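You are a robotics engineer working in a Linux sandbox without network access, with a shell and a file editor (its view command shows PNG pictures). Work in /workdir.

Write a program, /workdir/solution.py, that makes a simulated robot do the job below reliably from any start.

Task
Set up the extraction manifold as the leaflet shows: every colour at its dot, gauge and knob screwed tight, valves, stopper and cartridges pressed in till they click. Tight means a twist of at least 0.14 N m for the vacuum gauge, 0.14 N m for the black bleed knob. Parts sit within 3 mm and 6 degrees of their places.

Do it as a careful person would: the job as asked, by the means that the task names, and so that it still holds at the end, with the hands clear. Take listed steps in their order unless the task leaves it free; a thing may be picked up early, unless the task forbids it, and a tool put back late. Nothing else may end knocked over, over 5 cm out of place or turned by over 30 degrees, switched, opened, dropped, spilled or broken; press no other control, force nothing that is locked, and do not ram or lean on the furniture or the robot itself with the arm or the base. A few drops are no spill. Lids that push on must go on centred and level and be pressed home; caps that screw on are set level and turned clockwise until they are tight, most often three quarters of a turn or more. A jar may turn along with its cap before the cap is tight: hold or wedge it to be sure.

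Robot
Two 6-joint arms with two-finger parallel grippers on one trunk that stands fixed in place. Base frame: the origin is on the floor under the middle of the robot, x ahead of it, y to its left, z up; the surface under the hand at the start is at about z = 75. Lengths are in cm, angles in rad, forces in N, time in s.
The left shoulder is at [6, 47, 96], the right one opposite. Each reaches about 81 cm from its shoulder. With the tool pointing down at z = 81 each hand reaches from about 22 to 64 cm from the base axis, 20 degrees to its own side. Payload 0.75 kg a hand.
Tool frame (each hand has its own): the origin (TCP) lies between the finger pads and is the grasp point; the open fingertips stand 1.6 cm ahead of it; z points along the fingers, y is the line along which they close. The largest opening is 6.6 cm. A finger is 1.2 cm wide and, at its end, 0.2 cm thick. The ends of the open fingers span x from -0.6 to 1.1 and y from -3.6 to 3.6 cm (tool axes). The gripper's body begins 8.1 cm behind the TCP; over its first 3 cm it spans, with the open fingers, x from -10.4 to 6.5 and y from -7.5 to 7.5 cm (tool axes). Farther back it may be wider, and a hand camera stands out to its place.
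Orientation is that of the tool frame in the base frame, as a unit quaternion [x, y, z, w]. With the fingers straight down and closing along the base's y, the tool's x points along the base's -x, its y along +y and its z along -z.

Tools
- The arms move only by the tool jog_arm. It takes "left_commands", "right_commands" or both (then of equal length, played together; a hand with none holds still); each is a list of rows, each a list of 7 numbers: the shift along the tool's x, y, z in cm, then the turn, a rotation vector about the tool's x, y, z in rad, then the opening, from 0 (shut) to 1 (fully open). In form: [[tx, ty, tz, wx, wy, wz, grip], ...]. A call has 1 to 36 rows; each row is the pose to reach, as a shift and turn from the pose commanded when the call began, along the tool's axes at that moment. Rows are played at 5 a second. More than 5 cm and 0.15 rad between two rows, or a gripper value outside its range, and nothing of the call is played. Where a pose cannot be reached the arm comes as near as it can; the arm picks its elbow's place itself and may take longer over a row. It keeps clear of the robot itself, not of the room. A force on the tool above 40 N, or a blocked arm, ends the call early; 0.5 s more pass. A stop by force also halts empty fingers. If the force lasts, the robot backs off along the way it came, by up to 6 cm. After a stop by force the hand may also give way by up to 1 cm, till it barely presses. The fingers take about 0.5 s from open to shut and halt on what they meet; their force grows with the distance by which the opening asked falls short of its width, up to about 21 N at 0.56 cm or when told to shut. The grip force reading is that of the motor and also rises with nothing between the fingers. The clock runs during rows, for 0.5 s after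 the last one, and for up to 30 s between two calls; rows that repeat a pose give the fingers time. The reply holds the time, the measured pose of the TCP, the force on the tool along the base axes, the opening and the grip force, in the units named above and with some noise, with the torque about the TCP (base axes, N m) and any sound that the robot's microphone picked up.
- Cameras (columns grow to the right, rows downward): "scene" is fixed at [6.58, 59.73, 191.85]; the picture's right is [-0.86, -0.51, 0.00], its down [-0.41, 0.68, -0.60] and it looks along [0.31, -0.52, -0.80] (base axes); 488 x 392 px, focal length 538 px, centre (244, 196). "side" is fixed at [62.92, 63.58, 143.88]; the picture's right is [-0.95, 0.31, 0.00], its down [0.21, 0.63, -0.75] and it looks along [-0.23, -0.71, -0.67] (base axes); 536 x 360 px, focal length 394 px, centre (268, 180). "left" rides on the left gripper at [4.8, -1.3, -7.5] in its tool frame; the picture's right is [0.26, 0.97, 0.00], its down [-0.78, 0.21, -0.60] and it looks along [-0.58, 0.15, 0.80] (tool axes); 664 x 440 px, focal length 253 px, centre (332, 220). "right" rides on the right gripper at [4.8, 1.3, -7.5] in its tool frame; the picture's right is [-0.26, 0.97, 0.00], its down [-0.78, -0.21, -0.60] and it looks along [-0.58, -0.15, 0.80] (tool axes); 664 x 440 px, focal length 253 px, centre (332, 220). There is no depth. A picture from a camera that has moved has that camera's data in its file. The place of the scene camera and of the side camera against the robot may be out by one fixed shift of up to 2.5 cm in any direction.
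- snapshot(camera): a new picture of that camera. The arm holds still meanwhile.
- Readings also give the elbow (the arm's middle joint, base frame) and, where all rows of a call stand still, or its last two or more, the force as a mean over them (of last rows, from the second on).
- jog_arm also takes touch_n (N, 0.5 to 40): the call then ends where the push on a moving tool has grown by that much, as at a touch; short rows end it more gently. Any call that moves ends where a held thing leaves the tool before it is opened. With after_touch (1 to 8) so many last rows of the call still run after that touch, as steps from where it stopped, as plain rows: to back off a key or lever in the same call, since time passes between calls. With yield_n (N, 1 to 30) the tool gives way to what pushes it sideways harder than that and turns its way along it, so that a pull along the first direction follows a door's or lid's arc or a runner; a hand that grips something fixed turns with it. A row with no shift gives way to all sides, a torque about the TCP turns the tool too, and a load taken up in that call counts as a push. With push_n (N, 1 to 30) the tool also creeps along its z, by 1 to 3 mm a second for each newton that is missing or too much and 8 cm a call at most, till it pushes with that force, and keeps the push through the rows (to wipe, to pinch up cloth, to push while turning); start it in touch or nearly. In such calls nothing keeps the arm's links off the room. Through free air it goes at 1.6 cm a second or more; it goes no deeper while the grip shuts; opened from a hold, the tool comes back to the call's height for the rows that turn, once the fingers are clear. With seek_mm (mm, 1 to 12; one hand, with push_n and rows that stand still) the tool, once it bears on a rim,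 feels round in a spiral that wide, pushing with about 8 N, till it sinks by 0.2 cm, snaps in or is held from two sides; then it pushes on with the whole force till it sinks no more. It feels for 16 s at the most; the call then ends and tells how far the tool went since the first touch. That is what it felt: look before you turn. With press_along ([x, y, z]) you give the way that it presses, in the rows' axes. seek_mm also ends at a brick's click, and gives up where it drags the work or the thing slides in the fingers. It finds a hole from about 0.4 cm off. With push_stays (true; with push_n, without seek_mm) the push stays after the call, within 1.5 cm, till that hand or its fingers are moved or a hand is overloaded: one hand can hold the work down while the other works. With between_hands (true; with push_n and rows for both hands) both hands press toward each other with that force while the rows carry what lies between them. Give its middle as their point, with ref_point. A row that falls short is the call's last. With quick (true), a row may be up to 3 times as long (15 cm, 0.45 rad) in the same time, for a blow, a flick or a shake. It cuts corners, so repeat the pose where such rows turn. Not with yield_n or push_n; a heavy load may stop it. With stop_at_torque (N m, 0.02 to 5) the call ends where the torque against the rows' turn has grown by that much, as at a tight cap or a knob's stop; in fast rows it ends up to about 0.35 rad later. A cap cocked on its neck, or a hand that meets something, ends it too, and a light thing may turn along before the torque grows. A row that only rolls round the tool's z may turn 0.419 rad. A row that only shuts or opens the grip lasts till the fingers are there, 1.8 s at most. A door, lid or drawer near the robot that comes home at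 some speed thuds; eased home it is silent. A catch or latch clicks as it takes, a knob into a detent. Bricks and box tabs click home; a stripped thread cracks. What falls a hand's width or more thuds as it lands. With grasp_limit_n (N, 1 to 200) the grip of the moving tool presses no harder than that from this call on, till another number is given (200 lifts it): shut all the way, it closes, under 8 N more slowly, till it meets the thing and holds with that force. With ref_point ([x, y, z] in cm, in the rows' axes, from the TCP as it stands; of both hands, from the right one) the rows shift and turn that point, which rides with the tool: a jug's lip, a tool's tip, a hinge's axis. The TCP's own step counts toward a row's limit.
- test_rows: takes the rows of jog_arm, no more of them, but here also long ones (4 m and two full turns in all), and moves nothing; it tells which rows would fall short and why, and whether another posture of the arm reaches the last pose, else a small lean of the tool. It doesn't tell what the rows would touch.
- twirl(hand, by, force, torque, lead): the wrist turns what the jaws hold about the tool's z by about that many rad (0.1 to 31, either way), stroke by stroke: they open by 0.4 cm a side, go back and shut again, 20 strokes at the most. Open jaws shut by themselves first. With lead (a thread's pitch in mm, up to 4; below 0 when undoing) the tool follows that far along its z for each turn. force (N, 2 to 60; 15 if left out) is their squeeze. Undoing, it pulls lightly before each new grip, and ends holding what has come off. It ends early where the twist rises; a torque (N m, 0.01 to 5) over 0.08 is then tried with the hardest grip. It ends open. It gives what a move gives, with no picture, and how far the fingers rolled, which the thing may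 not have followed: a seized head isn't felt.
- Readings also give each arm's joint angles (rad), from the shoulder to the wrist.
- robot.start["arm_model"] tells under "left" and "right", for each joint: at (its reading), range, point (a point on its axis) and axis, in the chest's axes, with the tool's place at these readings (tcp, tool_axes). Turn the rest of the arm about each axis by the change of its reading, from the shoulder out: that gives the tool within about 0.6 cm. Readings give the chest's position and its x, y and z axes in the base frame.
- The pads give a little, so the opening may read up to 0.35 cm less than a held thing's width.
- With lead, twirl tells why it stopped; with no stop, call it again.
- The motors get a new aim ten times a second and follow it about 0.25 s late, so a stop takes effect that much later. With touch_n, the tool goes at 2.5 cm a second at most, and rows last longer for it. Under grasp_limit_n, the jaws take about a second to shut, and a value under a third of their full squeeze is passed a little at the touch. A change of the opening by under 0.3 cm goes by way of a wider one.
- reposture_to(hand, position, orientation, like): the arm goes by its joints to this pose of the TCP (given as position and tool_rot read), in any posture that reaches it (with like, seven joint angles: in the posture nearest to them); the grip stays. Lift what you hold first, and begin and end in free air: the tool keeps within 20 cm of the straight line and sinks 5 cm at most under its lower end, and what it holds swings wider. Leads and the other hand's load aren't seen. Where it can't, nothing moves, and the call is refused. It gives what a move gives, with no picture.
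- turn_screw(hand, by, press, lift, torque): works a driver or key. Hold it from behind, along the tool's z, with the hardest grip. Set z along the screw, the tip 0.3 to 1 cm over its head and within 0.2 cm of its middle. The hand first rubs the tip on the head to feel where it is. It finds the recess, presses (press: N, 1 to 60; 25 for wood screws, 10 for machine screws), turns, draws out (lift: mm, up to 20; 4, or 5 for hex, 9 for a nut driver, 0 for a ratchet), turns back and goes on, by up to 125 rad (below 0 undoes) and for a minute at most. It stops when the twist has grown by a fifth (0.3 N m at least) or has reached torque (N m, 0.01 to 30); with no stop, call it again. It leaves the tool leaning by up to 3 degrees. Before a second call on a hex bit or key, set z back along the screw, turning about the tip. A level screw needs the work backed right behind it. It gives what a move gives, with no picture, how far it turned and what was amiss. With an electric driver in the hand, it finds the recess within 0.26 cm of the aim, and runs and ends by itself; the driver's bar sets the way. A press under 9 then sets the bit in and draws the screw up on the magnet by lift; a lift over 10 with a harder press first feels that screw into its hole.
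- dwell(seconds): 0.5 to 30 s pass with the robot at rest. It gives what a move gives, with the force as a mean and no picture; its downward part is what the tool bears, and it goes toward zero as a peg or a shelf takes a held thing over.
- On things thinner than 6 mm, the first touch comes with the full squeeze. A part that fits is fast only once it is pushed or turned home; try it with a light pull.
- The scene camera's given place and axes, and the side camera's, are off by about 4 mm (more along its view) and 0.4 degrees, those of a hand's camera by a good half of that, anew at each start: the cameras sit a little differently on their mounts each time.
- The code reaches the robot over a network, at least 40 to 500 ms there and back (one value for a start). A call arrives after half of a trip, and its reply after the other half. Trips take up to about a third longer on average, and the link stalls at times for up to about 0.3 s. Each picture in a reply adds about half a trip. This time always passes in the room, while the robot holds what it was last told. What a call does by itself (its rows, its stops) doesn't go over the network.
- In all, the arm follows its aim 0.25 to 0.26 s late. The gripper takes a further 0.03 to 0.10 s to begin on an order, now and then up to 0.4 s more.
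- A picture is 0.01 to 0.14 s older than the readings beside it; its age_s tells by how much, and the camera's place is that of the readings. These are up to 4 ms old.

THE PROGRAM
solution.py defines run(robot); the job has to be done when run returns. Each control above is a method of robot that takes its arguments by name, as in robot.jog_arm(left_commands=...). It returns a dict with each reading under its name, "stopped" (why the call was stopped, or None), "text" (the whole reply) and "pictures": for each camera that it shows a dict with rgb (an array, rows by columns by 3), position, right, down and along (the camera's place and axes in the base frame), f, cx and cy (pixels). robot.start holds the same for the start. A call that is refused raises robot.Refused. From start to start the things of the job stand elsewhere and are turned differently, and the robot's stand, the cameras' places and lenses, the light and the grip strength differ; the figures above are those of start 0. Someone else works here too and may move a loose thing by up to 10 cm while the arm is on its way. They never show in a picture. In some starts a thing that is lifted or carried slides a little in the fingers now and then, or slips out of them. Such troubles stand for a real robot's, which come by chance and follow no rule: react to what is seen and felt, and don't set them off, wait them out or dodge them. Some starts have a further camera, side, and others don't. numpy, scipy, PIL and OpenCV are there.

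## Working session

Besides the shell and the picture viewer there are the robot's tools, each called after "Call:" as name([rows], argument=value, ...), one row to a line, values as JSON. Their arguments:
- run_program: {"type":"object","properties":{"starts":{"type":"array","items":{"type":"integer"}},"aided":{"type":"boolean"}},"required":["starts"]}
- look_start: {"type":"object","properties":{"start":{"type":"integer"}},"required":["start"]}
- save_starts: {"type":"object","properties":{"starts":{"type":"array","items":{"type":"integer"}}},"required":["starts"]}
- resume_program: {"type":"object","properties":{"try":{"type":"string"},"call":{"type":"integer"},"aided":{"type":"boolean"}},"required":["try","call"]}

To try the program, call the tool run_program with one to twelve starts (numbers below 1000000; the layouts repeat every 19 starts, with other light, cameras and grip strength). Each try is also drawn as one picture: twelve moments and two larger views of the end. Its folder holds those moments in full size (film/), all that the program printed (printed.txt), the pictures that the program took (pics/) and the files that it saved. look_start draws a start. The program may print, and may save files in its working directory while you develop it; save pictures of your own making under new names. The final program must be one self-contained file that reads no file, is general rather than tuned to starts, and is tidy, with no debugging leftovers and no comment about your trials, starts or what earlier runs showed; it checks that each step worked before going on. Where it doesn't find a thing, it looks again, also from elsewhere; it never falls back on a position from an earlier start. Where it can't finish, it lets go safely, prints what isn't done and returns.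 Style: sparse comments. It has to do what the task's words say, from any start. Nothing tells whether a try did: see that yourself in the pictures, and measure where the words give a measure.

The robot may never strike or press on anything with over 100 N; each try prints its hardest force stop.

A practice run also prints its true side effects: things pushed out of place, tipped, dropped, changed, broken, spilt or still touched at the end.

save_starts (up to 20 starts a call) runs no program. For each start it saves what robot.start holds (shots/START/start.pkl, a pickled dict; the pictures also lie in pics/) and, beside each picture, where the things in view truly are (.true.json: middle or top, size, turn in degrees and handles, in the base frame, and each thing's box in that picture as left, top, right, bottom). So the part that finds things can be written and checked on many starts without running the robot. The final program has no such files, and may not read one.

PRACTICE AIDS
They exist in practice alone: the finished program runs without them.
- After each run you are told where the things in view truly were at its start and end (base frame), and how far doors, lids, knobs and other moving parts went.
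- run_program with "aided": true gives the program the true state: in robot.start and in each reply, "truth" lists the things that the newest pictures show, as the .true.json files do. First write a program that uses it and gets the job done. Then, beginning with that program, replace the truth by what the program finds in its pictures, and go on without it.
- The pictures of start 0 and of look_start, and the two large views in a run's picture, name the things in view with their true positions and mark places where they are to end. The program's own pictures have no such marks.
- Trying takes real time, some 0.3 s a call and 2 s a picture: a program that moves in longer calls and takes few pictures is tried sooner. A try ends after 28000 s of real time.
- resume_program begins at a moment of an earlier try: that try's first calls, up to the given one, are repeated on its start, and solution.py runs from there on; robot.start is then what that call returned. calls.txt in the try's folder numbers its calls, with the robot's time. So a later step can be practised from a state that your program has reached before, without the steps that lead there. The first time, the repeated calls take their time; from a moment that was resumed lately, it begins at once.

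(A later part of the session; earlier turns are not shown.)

```bash
cd /workdir/dev; sed -n 308,498p p6_job.py; cat p7_run.py; cat e8.py; cat dbg.py
```

```text
        arm.relax()
        arm.jaws(width)
        arm.load = None

    def rise(self, arm, height):
        self.go(arm, self.within_reach(arm, shifted(arm.pose, height * UP)), step=1.5)

    def inspect(self, arm, part):
        """How far from its seat a part stands that was just let go. It counts as lost where it is not seen."""
        world, thing, seat = self.world, part.home, part.place
        for turn in (None, 0.5, -0.5):
            if turn is None:
                self.look(arm, thing)
            else:
                if thing.astray:
                    self.find(thing)
                p = at(world.where(part), [0, 0, part.grasp])
                self.look_at(arm, p, arm.bearing(p) + turn, 18, thing)
            if world.locate(arm, self.shot, part, 0, 0.08, 0.25, 0.05):
                note('inspect', at(part.place, [0, 0, part.grasp]) - at(seat, [0, 0, part.grasp]))  #D
                return at(part.place, [0, 0, part.grasp]) - at(seat, [0, 0, part.grasp])
        part.rest(None, world.where(part))
        raise Trouble(f"the {part.name} is not in its place")

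    def put_back(self, arm, T):
        """Stands the held part in its place in the holder."""
        part = arm.load
        holder, seat = part.slot
        aim = self.part_aim(arm, holder, np.r_[seat[:2], holder.mouth], T)
        self.enter(arm, holder, aim, 4, min(holder.mouth - holder.seat, 1.5))
        self.go(arm, aim(holder.seat - holder.mouth + 0.1), step=0.7)
        self.let_go(arm, part.width + 1.1)
        part.rest(holder, frame(seat))
        self.rise(arm, 4)

    def recover(self, part, thing, seat):
        """Looks whether a lost part stands where it was to go, or in its holder."""
        world = self.world
        for home, place in ((thing, seat), part.slot) * (part.home is None):
            self.find(home)
            part.rest(home, frame(place))
            p = at(world.where(part), [0, 0, part.grasp])
            arm = self.nearer_arm(p)
            for turn in (0.5, -0.5):
                self.look_at(arm, p, arm.bearing(p) + turn, 20, home)
                if not world.locate(arm, self.shot, part, 0, 0.2, 0.4, 0.05):
                    break
            else:
                return
            part.rest(None, world.where(part))
        if part.home is None:
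            raise Impasse(f"the {part.name} is lost")

    def clear_hands(self):
        """After a trouble: puts down what is still held and lifts the hands clear."""
        for arm in self.arms:
            try:
                if arm.load is not None:
                    self.go(arm, self.clear(arm, arm.pose), step=1.)
                    if isinstance(arm.load, Part):
                        self.put_back(arm, self.taken_at)
                    else:
                        self.travel(arm, self.taken_at)
                        arm.load.level = self.taken_level
                        self.world.put(arm.load, arm.pose @ arm.hold, 0.5, 0.05)
            except Exception as trouble:
                print(f"clearing the {arm.name} hand: {trouble}")
                note('TROUBLE', traceback.format_exc()[-400:])  #D
            try:
                if isinstance(arm.load, Part):
                    arm.load.rest(None, arm.pose @ arm.hold)
                if arm.grip == 0:
                    self.let_go(arm, arm.read("opening") + 1.1)
                if self.clear(arm, arm.pose)[2, 3] > arm.pose[2, 3] + 0.1:
                    self.go(arm, self.clear(arm, arm.pose), step=1.)
            except Exception as trouble:
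                print(f"clearing the {arm.name} hand: {trouble}")
                note('TROUBLE', traceback.format_exc()[-400:])  #D


class Job(Hands):
    def move_chamber(self, wish):
        chamber, grips, z = self.world.chamber, [], RIM - 1.3
        for arm, side, flip in itertools.product(self.arms, (1, -1), (0, np.pi)):
            grips += [Grip(arm, [x, side * 4.59, z], flip, 0, 0.6, 3., "slide") for x in (-6, 0, 6)]
            grips += [Grip(arm, [side * 10.97, 0, z], flip + np.pi / 2, 0, 0.6, 3., motion) for motion in ("slide", (-side * 9.8, 0, 0))]

        def shortfall(states):
            off = states - wish
            return np.maximum(np.hypot(off[..., 0], off[..., 1]) - 0.3, 0) + 15 * np.maximum(np.abs(wrap(2 * off[..., 2])) - 0.3, 0)

        self.drag(chamber, grips, wish, shortfall, 1.8)

    def find_knob(self):
        world, arm = self.world, self.left
        knob = world.parts["knob"] = Part("knob")
        knob.rest(world.stand, frame([-3.5, 0, world.stand.seat]))
        sightings = 0
        for turn in (0.9, -0.9, 0.3, -0.3):
            p = at(world.where(knob), [0, 0, 2])
            self.look_at(arm, p, arm.bearing(p) + turn, 22, world.stand)
            sightings += world.locate(arm, self.shot, knob, 2.)
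            if sightings == 2:
                break
        if not sightings:
            knob.rest(None, world.where(knob))

    def start_thread(self, arm, part, stud):
        world, chamber, depth = self.world, self.world.chamber, THREADS[part.kind][0]
        T = self.pick(arm, part, world.pose(chamber) @ frame(stud), 1.)
        T = frame(T[:3, 3], rot_z(arm.bearing(T[:3, 3]) + 1.1 - heading(-T[:2, 0])) @ T[:3, :3])
        aim = self.part_aim(arm, chamber, stud, T)
        for first in (6, 2.5, 2.5, 2.5, 2.5, 2.5):
            self.bring(arm, chamber, aim, (first, 1.5, 0.3))
            if np.linalg.norm(self.offset(arm, aim)[:2]) > 0.22:
                continue
            self.go(arm, aim(-depth), step=0.3)
            self.check(arm, arm.lean_on(3))
            note('set on', self.offset(arm, aim))  #D
            pivot = at(world.pose(chamber), stud)
            turning = [nudged(aim(-depth), np.r_[0, 0, 0, 0, 0, -a], pivot) for a in np.arange(22) * 0.11]
            arm.relax()
            self.check(arm, arm.press(turning[0], 3, turning[1:]))
            self.review(arm, chamber)
            off = self.offset(arm, aim)
            note('started', off)  #D
            if -depth - 0.35 < off[2] < -0.45 * depth and np.linalg.norm(off[:2]) < 0.5:
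                part.rest(chamber, frame(stud - depth * UP))
                return self.let_go(arm, part.width + 1.1)
            arm.relax()
            self.go(arm, *turning[::-1], nudged(turning[0], np.r_[0, 0, 0, 0, 0, 0.4], pivot))
        raise Trouble(f"the {part.name} does not take its thread")

    def regrip(self, arm, part, stud):
        """Rolls the open hand back and centres it on the part."""
        world = self.world
        if arm.roll(-2.6, stop_at_torque=0.2):
            self.rise(arm, 4)
            arm.roll(-2.6)
        world.loosen(world.chamber, 0.25, 0.02)
        self.look(arm, world.chamber)
        if not world.locate(arm, self.shot, part, 0, 0.2, 0.3):
            self.rise(arm, 4)
            self.inspect(arm, part)
        p = at(world.where(part), [0, 0, part.grasp + 0.05])
        part.place = frame([*stud[:2], part.place[2, 3]])
        T = pinch(p, arm.bearing(p) + 2.6, 0, 0)
        note('stroke', part.place[2, 3] - stud[2], nudge(T, arm.pose, p))  #D
        if np.linalg.norm(arm.pose[:2, 3] - T[:2, 3]) > 1.5:
            self.travel(arm, shifted(T, 3 * UP))
        if np.abs(nudge(T, arm.pose, p) * [1, 1, 0.6, 5, 5, 0]).max() > 0.15:
            self.go(arm, shifted(T, 0.6 * UP), T, step=0.5)

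    def screw(self, name):
        world, arm, chamber = self.world, self.left, self.world.chamber
        part, stud = world.parts[name], np.array([PORTS[name], 0, STUD_TOP])
        self.recover(part, chamber, stud - THREADS[name][0] * UP)
        if part.home is not chamber:
            self.move_chamber(SCREW_PLACE)
            self.start_thread(arm, part, stud)
        else:
            p = at(world.where(part), [0, 0, part.grasp + 4])
            self.travel(arm, pinch(p, arm.bearing(p) + 2.6, 0, 0))
        for _ in range(12):
            self.regrip(arm, part, stud)
            arm.jaws(0, limit=40 / part.width)
            if arm.roll(2.6, 0.25, stop_at_torque=0.08) and self.tighten(arm):
                break
            self.let_go(arm, part.width + 1.5)
        else:
            raise Trouble(f"the {name} does not get tight")
        self.let_go(arm, part.width + 1.1)
        self.rise(arm, 5)
        self.inspect(arm, part)
        note('screwed', part.place[2, 3] - stud[2])  #D
        part.place = frame([*stud[:2], part.place[2, 3]])
        if part.place[2, 3] > stud[2] - THREADS[name][1] + 0.2:
            raise Trouble(f"the {name} binds before it is home")

    def tighten(self, arm):
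        """Turns on with the hardest grip. True once the wrist is wound up by a twist of some 0.25 N m."""
        arm.jaws(0)
        for _ in range(8):
            before = arm.joints[5]
            arm.roll(before + 0.036)
            note('tighten', arm.joints[5] - before, arm.command[5] - arm.joints[5], arm.read('ft_torque'))  #D
            if arm.command[5] - arm.joints[5] > 0.029:
                return True
        return False

    def fetch(self, thing, drags, lifts):


def run(robot):
    job = Job(robot)
    if job.attempt("finding the things", job.survey):
        undone = [title for title, *step in job.steps() if not job.attempt(title, *step)]
    else:
        undone = ["the whole job"]
    job.attempt("drawing the hands back", job.withdraw)
    print("Not done: " + "; ".join(undone) if undone else "The manifold is set up.")


@guarded
def run(J):
    whole(J)


import pickle, time, io, re, os, traceback
np.set_printoptions(linewidth=200,suppress=True,precision=2)
LOG=[]; SHOTS=[]; TRUTH={}; BASE=[0]
def note(*a):
    with open('notes.txt','a') as f: print(f'{BASE[0]+len(LOG)}/{len(SHOTS)}',*[round(float(x),2) if isinstance(x,(float,np.floating)) else x for x in a],file=f)
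_call=Link.call
def _truth(r):
    t=r.get('truth')
    if t:
        for x in (t if isinstance(t,list) else t.get('things',[])): TRUTH[x['name']]=x
def extra(r):
    return ' | '.join(l for l in r['text'].split('\n') if l.strip() and not re.match(r'(left|right)_(position|tool_rot|force|mean force|ft_torque|opening|grip_force|joint angles|elbow)|chest|clock|truth|stops so far|(left|right) joints allow',l))
def call(self,name,**o):
    r=_call(self,name,**o); _truth(r)
    LOG.append(dict(name=name,o=o,r={k:v for k,v in r.items() if k!='pictures'}))
    e=extra(r)
    if not re.fullmatch(QUIET,e): note('>>',name,e[:500])
    return r
QUIET=r''
Link.call=call
JOB=[]
def picture(self,camera,tag=''):
    r=self.listen(self.robot.snapshot(camera=camera)); _truth(r); p=r['pictures'][camera]
    LOG.append(dict(name='snapshot',o=camera,r={}))
    SHOTS.append(dict(cam=camera,tag=tag,n=BASE[0]+len(LOG),pic=p,r={k:v for k,v in self.now.items() if k!='pictures'},truth=r.get('truth'),state=freeze(JOB[0]) if JOB else None))
    return p
Link.picture=picture
def save(): pickle.dump(dict(log=LOG,shots=SHOTS),open('data.pkl','wb'))
def freeze(job):
    class P(pickle.Pickler):
        def persistent_id(s,o):
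            if isinstance(o,type) and globals().get(o.__name__) is o: return o.__name__
            if o is job.link.robot: return 'ROBOT'
            if isinstance(o,Shot): return 'NONE'
    job.link.now={k:v for k,v in job.link.now.items() if k!='pictures'}
    f=io.BytesIO(); P(f,2).dump(job); return f.getvalue()
def thaw(data,robot):
    class U(pickle.Unpickler):
        def persistent_load(s,n): return robot if n=='ROBOT' else None if n=='NONE' else globals()[n]
    job=U(io.BytesIO(data)).load(); W=job.world
    for p in W.parts.values():
        q=Part(p.kind,p.colour); p.__dict__.update({k:v for k,v in q.__dict__.items() if k not in ('home','place') and (k in ('body','blocks','length','width','grasp') or k not in p.__dict__)})
    job.link.clicks=getattr(job.link,'clicks',0); job.done=getattr(job,'done',[])
    for t in W.things: t.astray=getattr(t,'astray',False); t.doubtful=getattr(t,'doubtful',False); t.tilt=getattr(t,'tilt',np.eye(4))
    for a in job.arms: a.unsure=getattr(a,'unsure',True)
    for t,m in ((W.tubes,3.3),(W.valves,1.55),(W.cartridges,3.1)): t.mouth=m
    for t,q in ((W.chamber,make_chamber()),(W.rack,make_rack()),(W.lid,make_lid()),(W.stand,make_stand())):
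        t.__dict__.update({k:v for k,v in q.__dict__.items() if k not in ('level','known','parts','astray','tilt','doubtful')})
    return job
def checkpoint(job,tag):
    n=BASE[0]+len(LOG); open(f'ck{n}.pkl','wb').write(freeze(job)); note(f'== checkpoint {n} {tag} t={job.link.now["clock"]}')
def begin(robot):
    if RESUME: 
        import base64,zlib
        job=thaw(zlib.decompress(base64.b64decode(RESUME[1])),robot); BASE[0]=RESUME[0]
    else: job=Job(robot); job.done=[]
    JOB[:]=[job]; return job
RESUME=None
def guarded(fn):
    def run(robot):
        try: fn(begin(robot))
        except Exception:
            note(traceback.format_exc()); print(traceback.format_exc()[-300:])
        finally: save()
    return run
def whole(J,skip=0,stop=99):
    import itertools
    for k,(title,*step) in enumerate(itertools.chain([('finding the things',J.survey)],J.steps())):
        if k>=stop: break
        if k<skip or title in J.done or re.sub(r'screwing the (\w+) on',r'screwing on the \1',title) in J.done: continue
        note('##',k,title)
        ok=J.attempt(title,*step); J.done.append(title); checkpoint(J,title)
        if not ok:
            print('NOT DONE',title)
            if k<1: break
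    J.withdraw()
```

```bash
cd /workdir/dev; cat p4_world.py; cat t30.py
```

```text
# ---------------------------------------------------------------- where things are

MODEL_NOISE = np.diag(np.repeat([0.03, 0.003], 3) ** 2)
HOLD_SPREADS = [0.14, 0.1, 0.1, 0.012, 0.03, 0.015], [0.45, 0.15, 0.45, 0.03, 0.15, 0.03]


class World:
    """One Kalman filter over the arms' errors, the bench's height and the places of the things."""

    def __init__(self, link, arms):
        self.link, self.arms = link, arms
        self.chamber, self.rack, self.lid, self.stand = make_chamber(), make_rack(), make_lid(), make_stand()
        self.tubes = make_holder("tube holder", 5, 9.28, 3.3, 7.45, 0.4, 9.2)
        self.valves = make_holder("valve holder", 6, 11.2, 1.55, 2.7, 0.8, 4.)
        self.cartridges = make_holder("cartridge holder", 5, 9.28, 3.1, 5.3, 0.4, 7.1)
        self.things = [self.lid, self.rack, self.valves, self.cartridges, self.tubes, self.stand, self.chamber]
        self.parts = {}
        spread = np.r_[1., ERROR_SPREAD, ERROR_SPREAD, np.ones(3 * len(self.things))]
        self.x, self.P = np.r_[75., np.zeros(len(spread) - 1)], np.diag(spread ** 2)
        n = len(ERROR_SPREAD)
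        self.index = {arm: 1 + k * n + np.arange(n) for k, arm in enumerate(arms)}
        self.index.update({thing: 1 + 2 * n + 3 * k + np.arange(3) for k, thing in enumerate(self.things)})
        self.last_joints = {arm: arm.joints for arm in arms}

    @property
    def bench(self):
        return self.x[0]

    def pose(self, thing, x=None):
        x = self.x if x is None else x
        a, b, yaw = x[self.index[thing]]
        return frame([a, b, x[0] + thing.level], rot_z(yaw)) @ thing.tilt

    def where(self, part):
        return part.place if part.home is None else self.pose(part.home) @ part.place

    def joined(self, thing):
        """The things that move with this one, uppermost first."""
        stack = [t for t in (self.lid, self.rack) if t.level and t.known] + [self.chamber]
        return stack if thing in stack else [thing]

    def put(self, thing, T, shift=1., turn=0.1):
        i = self.index[thing]
        self.x[i] = [*T[:2, 3], heading(T[:2, 0])]
        self.P[i, :] = self.P[:, i] = 0
        self.P[i, i] = np.square([shift, shift, turn])
        thing.known = True

    def loosen(self, thing, shift, turn):
        i = self.index[thing]
        self.P[i, i] += np.square([shift, shift, turn])

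    def scenery(self, *without, blocks=False):
        """All known solids in the base frame, those in the hands too."""
        items = [(arm.load, arm.pose @ arm.hold) for arm in self.arms if arm.load is not None]
        for thing in self.things:
            if thing.known and thing not in without:
                items += [(thing, self.pose(thing))] + [(part, self.where(part)) for part in thing.parts]
        return [s for item, T in items if item not in without for s in placed(item.blocks if blocks else item.body, T)]

    def snap(self, arm):
        shot = Shot(self.link.picture(arm.name))
        shot.hide_fingers(inv(arm.pose) @ arm.camera(shot.T), arm.read("opening"))
        kept = np.exp(-0.02 - np.linalg.norm((arm.joints - self.last_joints[arm]) * [1, 1, 1, 1, 1, 0.3]) / 0.4)
        self.last_joints[arm], i = arm.joints, self.index[arm][6:12]
        self.x[i] *= kept
        self.P[i, :] *= kept
        self.P[:, i] *= kept
        self.P[i, i] += (1 - kept ** 2) * ERROR_SPREAD[6:12] ** 2
        arm.errors = self.x[self.index[arm]]
        return shot

    def slopes(self, arm, shot, thing, pivot):
        """How the thing would seem to move before the camera with each value of the state."""
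        C, T = arm.camera(shot.T), self.pose(thing)
        H = np.zeros((6, len(self.x)))
        for i in [0, *self.index[arm], *self.index[thing]]:
            x = self.x.copy()
            x[i] += 1e-4
            H[:, i] = nudge(T, C @ inv(arm.camera(shot.T, x[self.index[arm]])) @ self.pose(thing, x), pivot) * 1e4
        return H

    def match(self, arm, shot, thing, widest=30):
        T = self.pose(thing)
        pivot = at(T, [0, 0, thing.size[2] / 2])
        H = self.slopes(arm, shot, thing, pivot)
        fit = Fit(shot, arm.camera(shot.T), thing.solids, T, 2 * (H @ self.P @ H.T + MODEL_NOISE), pivot,
                  self.scenery(thing), widest)
        fit.H = H
        return fit

    def absorb(self, arm, fit):
        soften = np.linalg.inv(np.eye(6) + fit.information @ (MODEL_NOISE + fit.H @ self.P @ fit.H.T))
        gain = self.P @ fit.H.T @ soften
        self.x = self.x + gain @ fit.pull
        self.P = self.P - gain @ fit.information @ fit.H @ self.P
        self.P = (self.P + self.P.T) / 2
        for each in self.arms:
            each.errors = self.x[self.index[each]]

    def sight(self, arm, shot, thing):
        """Updates a thing from a picture, searching the whole picture where it is not in its place."""
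        if thing.known:
            if thing.loose:
                self.loosen(thing, 0.1, 0.01)
            fit = self.match(arm, shot, thing)
            thing.astray = fit.share < 0.33 and fit.expected > 55
            thing.doubtful |= fit.share < 0.55 and fit.expected > 55
            if fit.share > 0.55 and fit.count > 25:
                self.absorb(arm, fit)
                return True
            if not thing.loose:
                return False
        return self.search(arm, shot, thing)

    def search(self, arm, shot, thing):
        before, best = (self.x.copy(), self.P.copy(), thing.known), None
        for T in guesses(shot, arm.camera(shot.T), thing.probes, self.bench + thing.level, thing is self.chamber):
            if any(o.known and not o.loose and o is not thing and (np.abs(at(inv(self.pose(o)), T[:3, 3])[:2]) <
                                                                   np.add(o.size[:2], 1)).all() for o in self.things):
                continue
            self.put(thing, T, 0.6, 0.04)
            if not thing.loose and not self.stock(arm, shot, thing):
                continue
            fit = self.match(arm, shot, thing, 12)
            if fit.share < 0.5 or fit.count < 40:
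                continue
            marks = fit.good[np.array([s.mark for s in thing.solids])[fit.outline.owner]]
            whole = fit.share > 0.68 and (fit.count > 65 or thing is self.stand) and marks.sum() > max(8, 0.45 * len(marks))
            if (whole or marks.sum() > max(26, 0.8 * len(marks))) and (best is None or fit.count * fit.share > best[0]):
                best = fit.count * fit.share, fit, T, [(p, p.place) for p in thing.parts]
        self.x, self.P, thing.known = before
        if not thing.loose:
            self.unstock(thing)
        if best is None:
            return False
        _, fit, T, parts = best
        self.put(thing, T, 3., 0.3)
        thing.astray = False
        for part, place in parts:
            part.rest(thing, place)
            self.parts[part.name] = part
        self.absorb(arm, fit)
        for other in self.joined(thing):
            if other is not thing and np.abs(at(inv(self.pose(other)) @ self.pose(thing), [8, 0, 0])[:2] - [8, 0]).max() > 1:
                self.put(other, self.pose(thing), 0.3, 0.03)
        return True

    def in_hand(self, arm, shot):
        """Updates how the load sits in the fingers, allowing for more slip where it does not fit."""
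        T, C, others = arm.pose, arm.camera(shot.T), self.scenery(arm.load)
        axes = np.kron(np.eye(2), T[:3, :3])
        fits = [Fit(shot, C, arm.load.body, T @ arm.hold, axes @ np.diag(np.square(spread)) @ axes.T, at(T, [0.27, 0, 0.9]),
                    others, 45) for spread in HOLD_SPREADS]
        fit = fits[int(fits[1].count * fits[1].share > 1.4 * fits[0].count * fits[0].share)]
        note('in hand', fits.index(fit), round(fit.share, 2), round(fit.count), axes.T @ fit.x if fit.count else None)  #D
        found = fit.share > 0.45 and fit.count > 7
        if found:
            arm.hold = inv(T) @ fit.T
        return found

    def locate(self, arm, shot, part, span=0., side=0.3, height=0.06, tilt=0.02):
        """Updates where a part stands, trying places up to `span` away. False where it is not seen."""
        T, C, others = self.where(part), arm.camera(shot.T), self.scenery(part)
        steps = np.linspace(-span, span, 2 * int(span) + 1)
        spread = np.diag(np.square([side, side, height, tilt, tilt, 0.001]))
        starts = [shifted(T, [x, y, 0]) for x in steps for y in steps]
        fit = max((Fit(shot, C, part.body, S, spread, S[:3, 3], others) for S in starts),
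                  key=lambda fit: fit.count * fit.share)
        found = fit.share > 0.5 and fit.count > 7
        if found:
            part.place = part.place @ inv(T) @ fit.T
        note('locate', part.name, round(fit.share, 2), round(fit.count), part.place[:3, 3], part.place[:2, 2])  #D
        return found

    def unstock(self, thing):
        for part in list(thing.parts):
            part.rest(None, part.place)

    def stock(self, arm, shot, thing):
        """Reads which part stands in each place of a holder. False unless the set is complete."""
        self.unstock(thing)
        if thing is self.stand:
            Part("gauge").rest(thing, frame([3.5, 0, thing.seat]))
            return True
        T, C = self.match(arm, shot, thing, 10).T, arm.camera(shot.T)
        names = list(DOTS)[:len(thing.slots)]
        votes = np.zeros((len(names), len(names)))
        for k, x in enumerate(thing.slots):
            middle = at(T, [x, 0, thing.band])
            ring = [middle + 0.7 * flat(heading(C[:2, 3] - middle[:2]) + a) + [0, 0, z] for a in (-0.7, 0, 0.7) for z in (-0.3, 0, 0.3)]
            uv = shot.pixels(C, np.array(ring))
            if shot.sees(uv).mean() < 0.6:
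                return False
            votes[k] = [shot.sample(uv, shot.likeness(c)).mean() * (0.3 if c == "black" else 1) for c in names]
        slots, picks = linear_sum_assignment(-votes)
        for k, c in zip(slots, picks):
            kind = thing.name.split()[0]
            part = Part("stopper") if names[c] == "black" else Part(kind, names[c])
            part.rest(thing, frame([thing.slots[k], 0, thing.seat]))
        return votes[slots, picks].min() > -0.25


def guesses(shot, C, probes, level, two_ways=False, cell=0.4):
    """Likely level poses of a thing: where most of its probes fall on surfaces of their kind."""
    xs, ys = np.arange(4, 92, cell), np.arange(-72, 60, cell)
    grid = np.stack(np.meshgrid(xs, ys, indexing="ij"), -1).reshape(-1, 2)
    maps = {}
    for _, _, z, kind, _ in probes:
        if (z, kind) not in maps:
            points = np.c_[grid, np.full(len(grid), level + z)]
            uv, to = shot.pixels(C, points), points - C[:3, 3]
            seen = shot.sees(uv) & (to @ C[:3, 2] > 3) & (np.linalg.norm(to, axis=1) < -2.2 * to[:, 2])
            image = (shot.sample(uv, shot.likeness(kind)) * seen - ~seen * 0.2).astype(np.float32).reshape(len(xs), len(ys))
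            maps[z, kind] = cv2.GaussianBlur(cv2.dilate(image, np.ones((3, 3))), (0, 0), 0.8)
    edge = int(18 / cell)
    nx, ny = len(xs) - 2 * edge, len(ys) - 2 * edge
    turns = np.radians(np.arange(0, 360, 3))
    score = np.zeros((len(turns), nx, ny), np.float32)
    for k, turn in enumerate(turns):
        for x, y, z, kind, weight in probes:
            i, j = np.round(rot_z(turn)[:2, :2] @ [x, y] / cell).astype(int) + edge
            score[k] += weight * maps[z, kind][i:i + nx, j:j + ny]
    out, least = [], 0.2 * sum(p[4] for p in probes)
    while len(out) < 6 and score.max() > least:
        least = max(least, 0.6 * score.max())
        k, i, j = np.unravel_index(score.argmax(), score.shape)
        out.append(frame([xs[i + edge], ys[j + edge], level], rot_z(turns[k])))
        score[np.arange(k - 5, k + 6) % len(turns), max(i - 5, 0):i + 6, max(j - 5, 0):j + 6] = -np.inf
    if two_ways and out:
        out.append(out[0] @ frame([0.8, 0, 0], rot_z(np.pi)))
    return out
from vlib import *
import sys,glob
corners=np.array([[x,y,0] for x in (-9,9) for y in (-4,4)])
for d in sorted(glob.glob('/workdir/runs/02[89]*')):
    run=d.split('/')[-1]; D=load(run)['shots']
    idx=[int(l.split()[0].split('/')[1])-1 for l in open(d+'/notes.txt') if ' seat rack' in l]
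    for i in idx:
        J,a,shot=at_shot(D[i]); W=J.world; ok=W.sight(a,shot,W.chamber); lid=W.rack
        T=W.pose(lid); s=''
        H=[np.eye(4)]+[frame([.6*u,.6*v,PLUG/2],spin([v*PLUG/9.4,-u*PLUG/22,0])) for u,v in ((1,0),(-1,0),(0,1),(0,-1))]
        F=[Fit(shot,a.camera(shot.T),lid.solids,T@h,np.diag(np.square([.4,.4,.15,.012,.012,.02])),at(T,[0,0,2]),W.scenery(lid)) for h in H]
        fit=max(F,key=lambda f:f.count*f.share)
        off=at(inv(T)@fit.T,corners)-corners
        print(run[-3:],i,int(ok),' '.join(f'{f.share:.2f}/{f.count:3.0f}' for f in F),F.index(fit),off.mean(0)[:2],off[:,2],(at(inv(T)@F[0].T,corners)-corners)[:,2])
```

```bash
cd /workdir/dev; sed -n 292,312p p6_job.py; cat p3_models.py; cat t29.py; cat ed.py; cat vlib.py
```

```text
    def enter(self, arm, thing, aim, first, depth):
        """Starts the load into its opening, feeling round for it where it stands on the edge."""
        for height in (first, 2.5, 2.5):
            self.bring(arm, thing, aim, (height, 1.4, 0.4))
            self.go(arm, aim(-depth), step=0.4)
            note('entered', self.offset(arm, aim))  #D
            if self.offset(arm, aim)[2] > -0.6 * depth:
                ring = [shifted(aim(-depth), 0.35 * flat(a)) for a in np.arange(9) * np.pi / 4]
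                self.check(arm, arm.press(aim(-depth), 1, ring + [aim(-depth)]))
                note('felt', self.offset(arm, aim))  #D
            if self.offset(arm, aim)[2] < -0.6 * depth:
                return
        raise Trouble(f"the {arm.load.name} does not go in")

    def let_go(self, arm, width):
        arm.relax()
        arm.jaws(width)
        arm.load = None

    def rise(self, arm, height):


# ---------------------------------------------------------------- the things of the job

BENCH, WHITE, STEEL, SLATE = (0.72, 0.72, 0.70), (0.76, 0.75, 0.76), (0.58, 0.58, 0.6), (0.21, 0.23, 0.27)
GLASS, FUNNEL = (0.78, 0.86, 0.84), (0.4, 0.4, 0.4)
PAINT = {"red": (0.62, 0.15, 0.14), "yellow": (0.72, 0.58, 0.16), "green": (0.17, 0.45, 0.22),
         "blue": (0.15, 0.28, 0.6), "purple": (0.4, 0.19, 0.53), "black": (0.14, 0.14, 0.14), "brass": (0.62, 0.45, 0.15)}
COLOURS = ["red", "yellow", "green", "blue", "purple"]
DOTS = dict(zip(COLOURS + ["black"], (np.arange(6) - 2.5) * 3.2))
PORTS = {"knob": -15.7, "gauge": 16.5}
# How far under the top of its stud a part takes the thread, and how far it is when home.
THREADS = {"knob": (0.18, 0.72), "gauge": (0.56, 0.9)}
# Length, width at the fingers, and how far over its lower end the pads take a part.
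SIZES = {"tube": (8.8, 1.6, 7.2), "valve": (3.17, 1.62, 2.), "stopper": (2.31, 1.4, 1.9), "cartridge": (6.68, 1.58, 4.45),
         "gauge": (3.28, 4.2, 2.1), "knob": (2.39, 2.8, 1.6)}
STUD_TOP, FLOOR, RIM, RACK_TOP, TUBE_SEAT, PLUG, SOCKET_TOP, TIP = 8.04, 1.05, 10.95, 5.4, 0.38, 0.7, 3.47, 0.72

FINGER = [
    np.array([[x, y, 1.8] for x in (-0.2, 0.78) for y in (0.03, 0.2)]
             + [[x, y, -6] for x in (-3.1, 2.4) for y in (0.95, 3.1)]),
    np.array([[1.8 + 1.05 * np.cos(a), y, -5.05 + 1.05 * np.sin(a)] for a in np.arange(12) / 1.91 for y in (0.85, 2.75)]
             + [[x, y, z] for x, z in ((-3.1, -6), (-3.1, -7.5), (1.4, -7.5)) for y in (0.95, 3.)])]


class Part:
    """A round part with its origin at its lower end. It rests on a thing or in a hand."""

    def __init__(self, kind, colour=None):
        self.kind, self.colour = kind, colour
        self.name = f"{colour} {kind}" if colour else kind
        self.home, self.place, self.slot, self.clicked = None, np.eye(4), None, False
        paint, plastic = np.array(PAINT[colour or "black"]), (0.66, 0.66, 0.66)
        self.body = {
            "tube": [drum(0, 0, (6.15, 8.), 0.8, paint * 0.85).telling(), drum(0, 0, (0.8, 8.8), 0.79, GLASS, 0.4, False)],
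            "valve": [drum(0, 0, (1.24, 2.41), 0.81, paint).telling(), drum(0, 0, (2.41, 3.17), 0.58, plastic),
                      spot(0, 0, 3.17, 0.42, FUNNEL, 0.5)],
            "stopper": [drum(0, 0, (0.74, 2.22), 0.7, paint), drum(0, 0, (2.22, 2.31), 0.53, paint)],
            "cartridge": [drum(0, 0, (1.2, 3.92), 0.79, plastic), drum(0, 0, (3.92, 5.9), 0.79, paint).telling(),
                          drum(0, 0, (5.9, 6.6), 0.79, plastic), drum(0, 0, (6.6, 6.68), 1.05, (0.7, 0.7, 0.7)),
                          spot(0, 0, 6.68, 0.62, (0.35, 0.35, 0.35))],
            "gauge": [drum(0, 0, (0, 1.47), 0.7, PAINT["brass"], 0.), drum(0, 0, (1.47, 3.06), 2.11, (0.42, 0.42, 0.42), 0.5),
                      spot(0, 0, 3.28, 1.93, (0.75, 0.75, 0.77), 0.5), spot(0, 0, 3.32, 0.175, (0.2, 0.2, 0.2), 2).telling()],
            "knob": [drum(0, 0, (0, 1.21), 0.7, PAINT["brass"], 0.), drum(0, 0, (1.21, 2.39), 1.4, paint)],
        }[kind]
        self.length, self.width, self.grasp = SIZES[kind]
        self.blocks = self.body + [drum(0, 0, (0, self.length), min(self.width / 2, 0.8), WHITE)]

    def rest(self, home, place):
        if self.home is not None:
            self.home.parts.remove(self)
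        self.home, self.place = home, place
        if home is not None:
            home.parts.append(self)
            self.slot = self.slot or (home, place[:3, 3].copy())


class Thing:
    """Something that stands on the bench or the chamber: its solids, the surfaces by which it is searched for, and its outer size."""

    def __init__(self, name, body, probes, size, loose=False, slots=(), band=0., seat=0., mouth=0.):
        self.name, self.body, self.probes, self.size, self.loose = name, body, probes, size, loose
        self.slots, self.band, self.seat, self.mouth, self.grasp = slots, band, seat, mouth, 2.
        self.level, self.tilt, self.parts, self.blocks = 0., np.eye(4), [], body
        self.known, self.astray, self.doubtful = False, False, False

    @property
    def solids(self):
        return self.body + [s for part in self.parts for s in placed(part.body, part.place)]


def make_chamber():
    brass, z = PAINT["brass"], 6.13
    body = [box(11.27, 4.89, (0.45, RIM), GLASS, 0.6, False),
            rod([PORTS["knob"], 0.86, z], [PORTS["knob"], 3., z], 0.38, brass, 0.3).telling()]
    body += [drum(a * 9.8, b * 3.6, (0, 0.32), 0.68, (0.33, 0.33, 0.33)) for a in (1, -1) for b in (1, -1)]
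    body += [rod([x, -4.9, 1.85], [x, -4.88, 1.85], 0.46, np.array(PAINT[c]) * 0.6 + 0.18).telling() for c, x in DOTS.items()]
    probes = [(PORTS["knob"], 2., z, "brass", 1)]
    for x in PORTS.values():
        s = np.sign(x)
        body += [box((x - 0.86, x + 0.86), 0.86, (z - 0.97, z + 0.97), brass), drum(x, 0, (z + 0.97, STUD_TOP), 0.39, brass),
                 rod([s * 11.77, 0, z], [x - s * 0.86, 0, z], 0.49, brass), rod([s * 11.27, 0, z], [s * 11.77, 0, z], 0.8, brass, 0)]
        probes += [(x, 0, z, "brass", 3), (s * 13.2, 0, z, "brass", 2)]
    probes += [(x, y, z, "glass", 0.7) for x in (-9, -3, 3, 9) for y in (-3, 3)]
    chamber = Thing("chamber", body, probes, (11.3, 4.9, RIM), True)
    chamber.blocks = body[1:] + [box((s * 10.67, s * 11.27), 4.89, (0, RIM), WHITE) for s in (1, -1)] + \
        [box(11.27, (s * 4.29, s * 4.89), (0, RIM), WHITE) for s in (1, -1)]
    return chamber


def make_rack():
    body = [box(10.5, 4.1, (0, 0.2), WHITE, 0.3)]
    body += [box(9.9, 1.95, z, WHITE, 0.3) for z in ((1.7, 2.1), (4.8, RACK_TOP))]
    body += [box((s * 9.9, s * 10.3), 1.95, (0.2, 8.6), WHITE, 0.3) for s in (1, -1)]
    for c, x in DOTS.items():
        body += [spot(x, -1.45, RACK_TOP, 0.45, PAINT[c]).telling(), spot(x, 0, RACK_TOP, 0.88, (0.45, 0.44, 0.44))]
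    return Thing("rack", body, [(DOTS[c], -1.45, RACK_TOP, c, 1) for c in COLOURS], (10.5, 4.1, 8.6), True,
                 seat=TUBE_SEAT, mouth=RACK_TOP)


def make_lid():
    body = [box(11.55, 5.2, (PLUG, 1.47), WHITE, 0.5), box(9.93, 1.4, (1.47, 2.67), WHITE, 0.3)]
    for c, x in DOTS.items():
        body += [spot(x, -3.17, 1.47, 0.68, PAINT[c]).telling(), drum(x, 0, (2.67, SOCKET_TOP), 0.6, STEEL, 0.5),
                 spot(x, 0, SOCKET_TOP, 0.42, FUNNEL, 0.5)]
    lid = Thing("lid", body, [(x, -3.17, 1.47, c, 1) for c, x in DOTS.items()], (11.6, 5.2, 3.5), True)
    lid.blocks = body + [box(10.6, 4.2, (0, PLUG), WHITE)]
    return lid


def make_holder(name, count, half, top, band, seat, height):
    slots = (np.arange(count) - (count - 1) / 2) * 3.8
    body = [box(half, 1.6, (0.3, top), SLATE), box(half + 1.2, 1.6, (0, 0.3), SLATE)]
    probes = [(x, 0, band, "colour", 1.5) for x in slots] + [(x, 0, 0.3, "black", 1) for x in np.linspace(-half, half, 7)]
    probes += [(s * (half + 3), 0, 0.3, "pale", 1) for s in (1, -1)]
    return Thing(name, body, probes, (half + 1.2, 1.6, height), False, slots, band, seat, top)


def make_stand():
    probes = [(x, y, 0.5, "black", 0.6) for x in (-5, -3.5, -2, -0.8) for y in (-1.1, 1.1)]
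    probes += [(3.5 + x, y, 3.8, "pale", 1) for x, y in ((0.9, 0), (-0.9, 0), (0, 0.9), (0, -0.9))]
    probes += [(x, y, 0.5, "pale", 0.5) for x in (-5.5, -0.5, 5) for y in (-3.3, 3.3)]
    probes += [(-7.5, 0, 0.5, "pale", 2), (7.5, 0, 0.5, "pale", 2)]
    probes += [(x, y, 0.5, "black", 0.6) for x in (1, 5.3) for y in (-1.3, 1.3)]
    body = [box(6., 2., (0, 0.5), SLATE), spot(0, 0, 0.55, 0.36, STEEL).telling()]
    return Thing("stand", body, probes, (6., 2., 1.5), False, (), 0., 0.5, 1.5)
from vlib import *
import sys,glob
corners=np.array([[x,y,0] for x in (-9,9) for y in (-4,4)])
for d in sorted(glob.glob('/workdir/runs/029*')+glob.glob('/workdir/runs/031*')):
    run=d.split('/')[-1]; D=load(run)['shots']
    idx=[int(l.split()[0].split('/')[1])-1 for l in open(d+'/notes.txt') if ' seat lid' in l][-1:]
    if '029_start132' in run: idx+=[126,194,195,196,197,198,199,200]
    for i in idx:
        J,a,shot=at_shot(D[i]); W=J.world; ok=W.sight(a,shot,W.chamber); lid=W.lid
        T=W.pose(lid); s=''
        for p in lid.parts: p.place=frame([DOTS[p.colour or 'black'],0,{'cartridge':5.2}.get(p.kind,2.75)])
        H=[np.eye(4)]+[frame([.6*u,.6*v,PLUG/2],spin([v*PLUG/9.4,-u*PLUG/22,0])) for u,v in ((1,0),(-1,0),(0,1),(0,-1))]
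        F=[Fit(shot,a.camera(shot.T),lid.solids,T@h,np.diag(np.square([.4,.4,.15,.012,.012,.02])),at(T,[0,0,2]),W.scenery(lid)) for h in H]
        fit=max(F,key=lambda f:f.count*f.share)
        off=at(inv(T)@fit.T,corners)-corners
        print(run[-3:],i,' '.join(f'{f.share:.2f}/{f.count:3.0f}' for f in F),F.index(fit),off.mean(0)[:2],off[:,2])
def sub(f,a,b,n=1):
    s=open(f).read(); assert s.count(a)>=1,(f,a); assert n==0 or s.count(a)==n,(f,a,s.count(a)); open(f,'w').write(s.replace(a,b))
def between(f,a,b,new):
    s=open(f).read(); i=s.index(a); j=s.index(b,i); open(f,'w').write(s[:i]+new+s[j:])
import os
for f in ('p1_motion.py','p2_vision.py','p3_models.py','p4_world.py','p5_room.py','p6_job.py','dbg.py'): exec(compile(open('/workdir/dev/'+f).read(),f,'exec'))
import pickle,json
from mos import mosaic
np.set_printoptions(linewidth=200,suppress=True,precision=2)
def darkmask(shot,pic):
    g=cv2.GaussianBlur(pic['rgb'].astype(np.float32),(0,0),1)
    return g
def overlay(shot,C,solids,pic,s=3,crop=None,fit=None):
    im=cv2.resize(pic['rgb'],None,fx=s,fy=s,interpolation=cv2.INTER_CUBIC)
    im=(255*(im/255.)**0.75).astype(np.uint8)
    o=fit.outline if fit is not None else Outline(shot,C,solids,0.02)
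    uv=shot.pixels(C,o.points)
    for k,p in enumerate((uv+0.5)*s-0.5):
        col=(0,255,0) if fit is None or fit.good[k]>0.5 else (255,0,0)
        cv2.circle(im,(int(round(p[0])),int(round(p[1]))),1,col,-1)
    if crop:
        c=((uv.min(0)+uv.max(0))/2*s).astype(int) if len(uv) else np.array([0,0])
        x=int(np.clip(c[0]-crop[0]//2,0,im.shape[1]-crop[0]));y=int(np.clip(c[1]-crop[1]//2,0,im.shape[0]-crop[1]))
        im=im[y:y+crop[1],x:x+crop[0]]
    return im

class Replay:
    def __init__(s,start): s.start=start
    def snapshot(s,camera): return {'pictures':{camera:s.pic}}
def setup(k):
    rob=Replay(pickle.load(open(f'/workdir/shots/{k%19}/start.pkl','rb'))); L=Link(rob); arms=[Arm(L,'left'),Arm(L,'right')]
    return rob,L,{a.name:a for a in arms},World(L,arms)
def wire(shot,C,solids,pic,centre,s=3,size=(900,600),gamma=0.9):
    im=cv2.resize(pic['rgb'],None,fx=s,fy=s,interpolation=cv2.INTER_CUBIC); im=(255*(im/255.)**gamma).astype(np.uint8)
    for x in solids:
        p,_=x.edges(C[:3,3],shot.f*0.8)
        for u in (shot.pixels(C,p[(p-C[:3,3])@C[:3,2]>1])+0.5)*s-0.5:
            if abs(u).max()<1e4: cv2.circle(im,(int(round(u[0])),int(round(u[1]))),1,(255,0,0),-1)
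    c=(shot.pixels(C,np.array(centre))*s).astype(int)
    x=int(np.clip(c[0]-size[0]//2,0,im.shape[1]-size[0]));y=int(np.clip(c[1]-size[1]//2,0,im.shape[0]-size[1]))
    return im[y:y+size[1],x:x+size[0]]
Link.call=_call
Link.picture=lambda s,c: s.robot.pic
def load(run): return pickle.load(open(f'/workdir/runs/{run}/data.pkl','rb'))
def at_shot(d):
    "job state just before shot d, and the shot"
    rob=Replay(None); J=thaw(d['state'],rob); rob.pic=d['pic']; a=J.left if d['cam']=='left' else J.right
    return J,a,J.world.snap(a)
def fake(k):
    "job with true layout k"
    from lay import layout
    rob=Replay(pickle.load(open(f'/workdir/shots/{k%19}/start.pkl','rb'))); J=Job(rob); W=J.world; o=layout(k%19); f=o['off']
    tr={'chamber':o['chamber']-np.r_[0.4*flat(o['chamber'][2])[:2],0],'rack':o.get('rack'),'lid':o.get('lid'),'tube holder':[57,28.5+f,0],'valve holder':[57.5,-33+f,0],'cartridge holder':[57.5,-40.5+f,0],'stand':[49.5,20.5+f,0]}
    for th in W.things: W.put(th,frame([*tr[th.name][:2],75],rot_z(tr[th.name][2])),.1,.01)
    for th,kind,cols in ((W.tubes,'tube','ybprg'),(W.valves,'valve','grspyb'),(W.cartridges,'cartridge','pgybr')):
        for x,c in zip(th.slots,cols):
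            p=Part('stopper') if c=='s' else Part(kind,[n for n in COLOURS if n[0]==c][0]); p.rest(th,frame([x,0,th.seat])); W.parts[p.name]=p
    for n,x in (('knob',-3.2),('gauge',3.5)): p=Part(n); p.rest(W.stand,frame([x,0,.5])); W.parts[n]=p
    return J
def note(*a): pass
```

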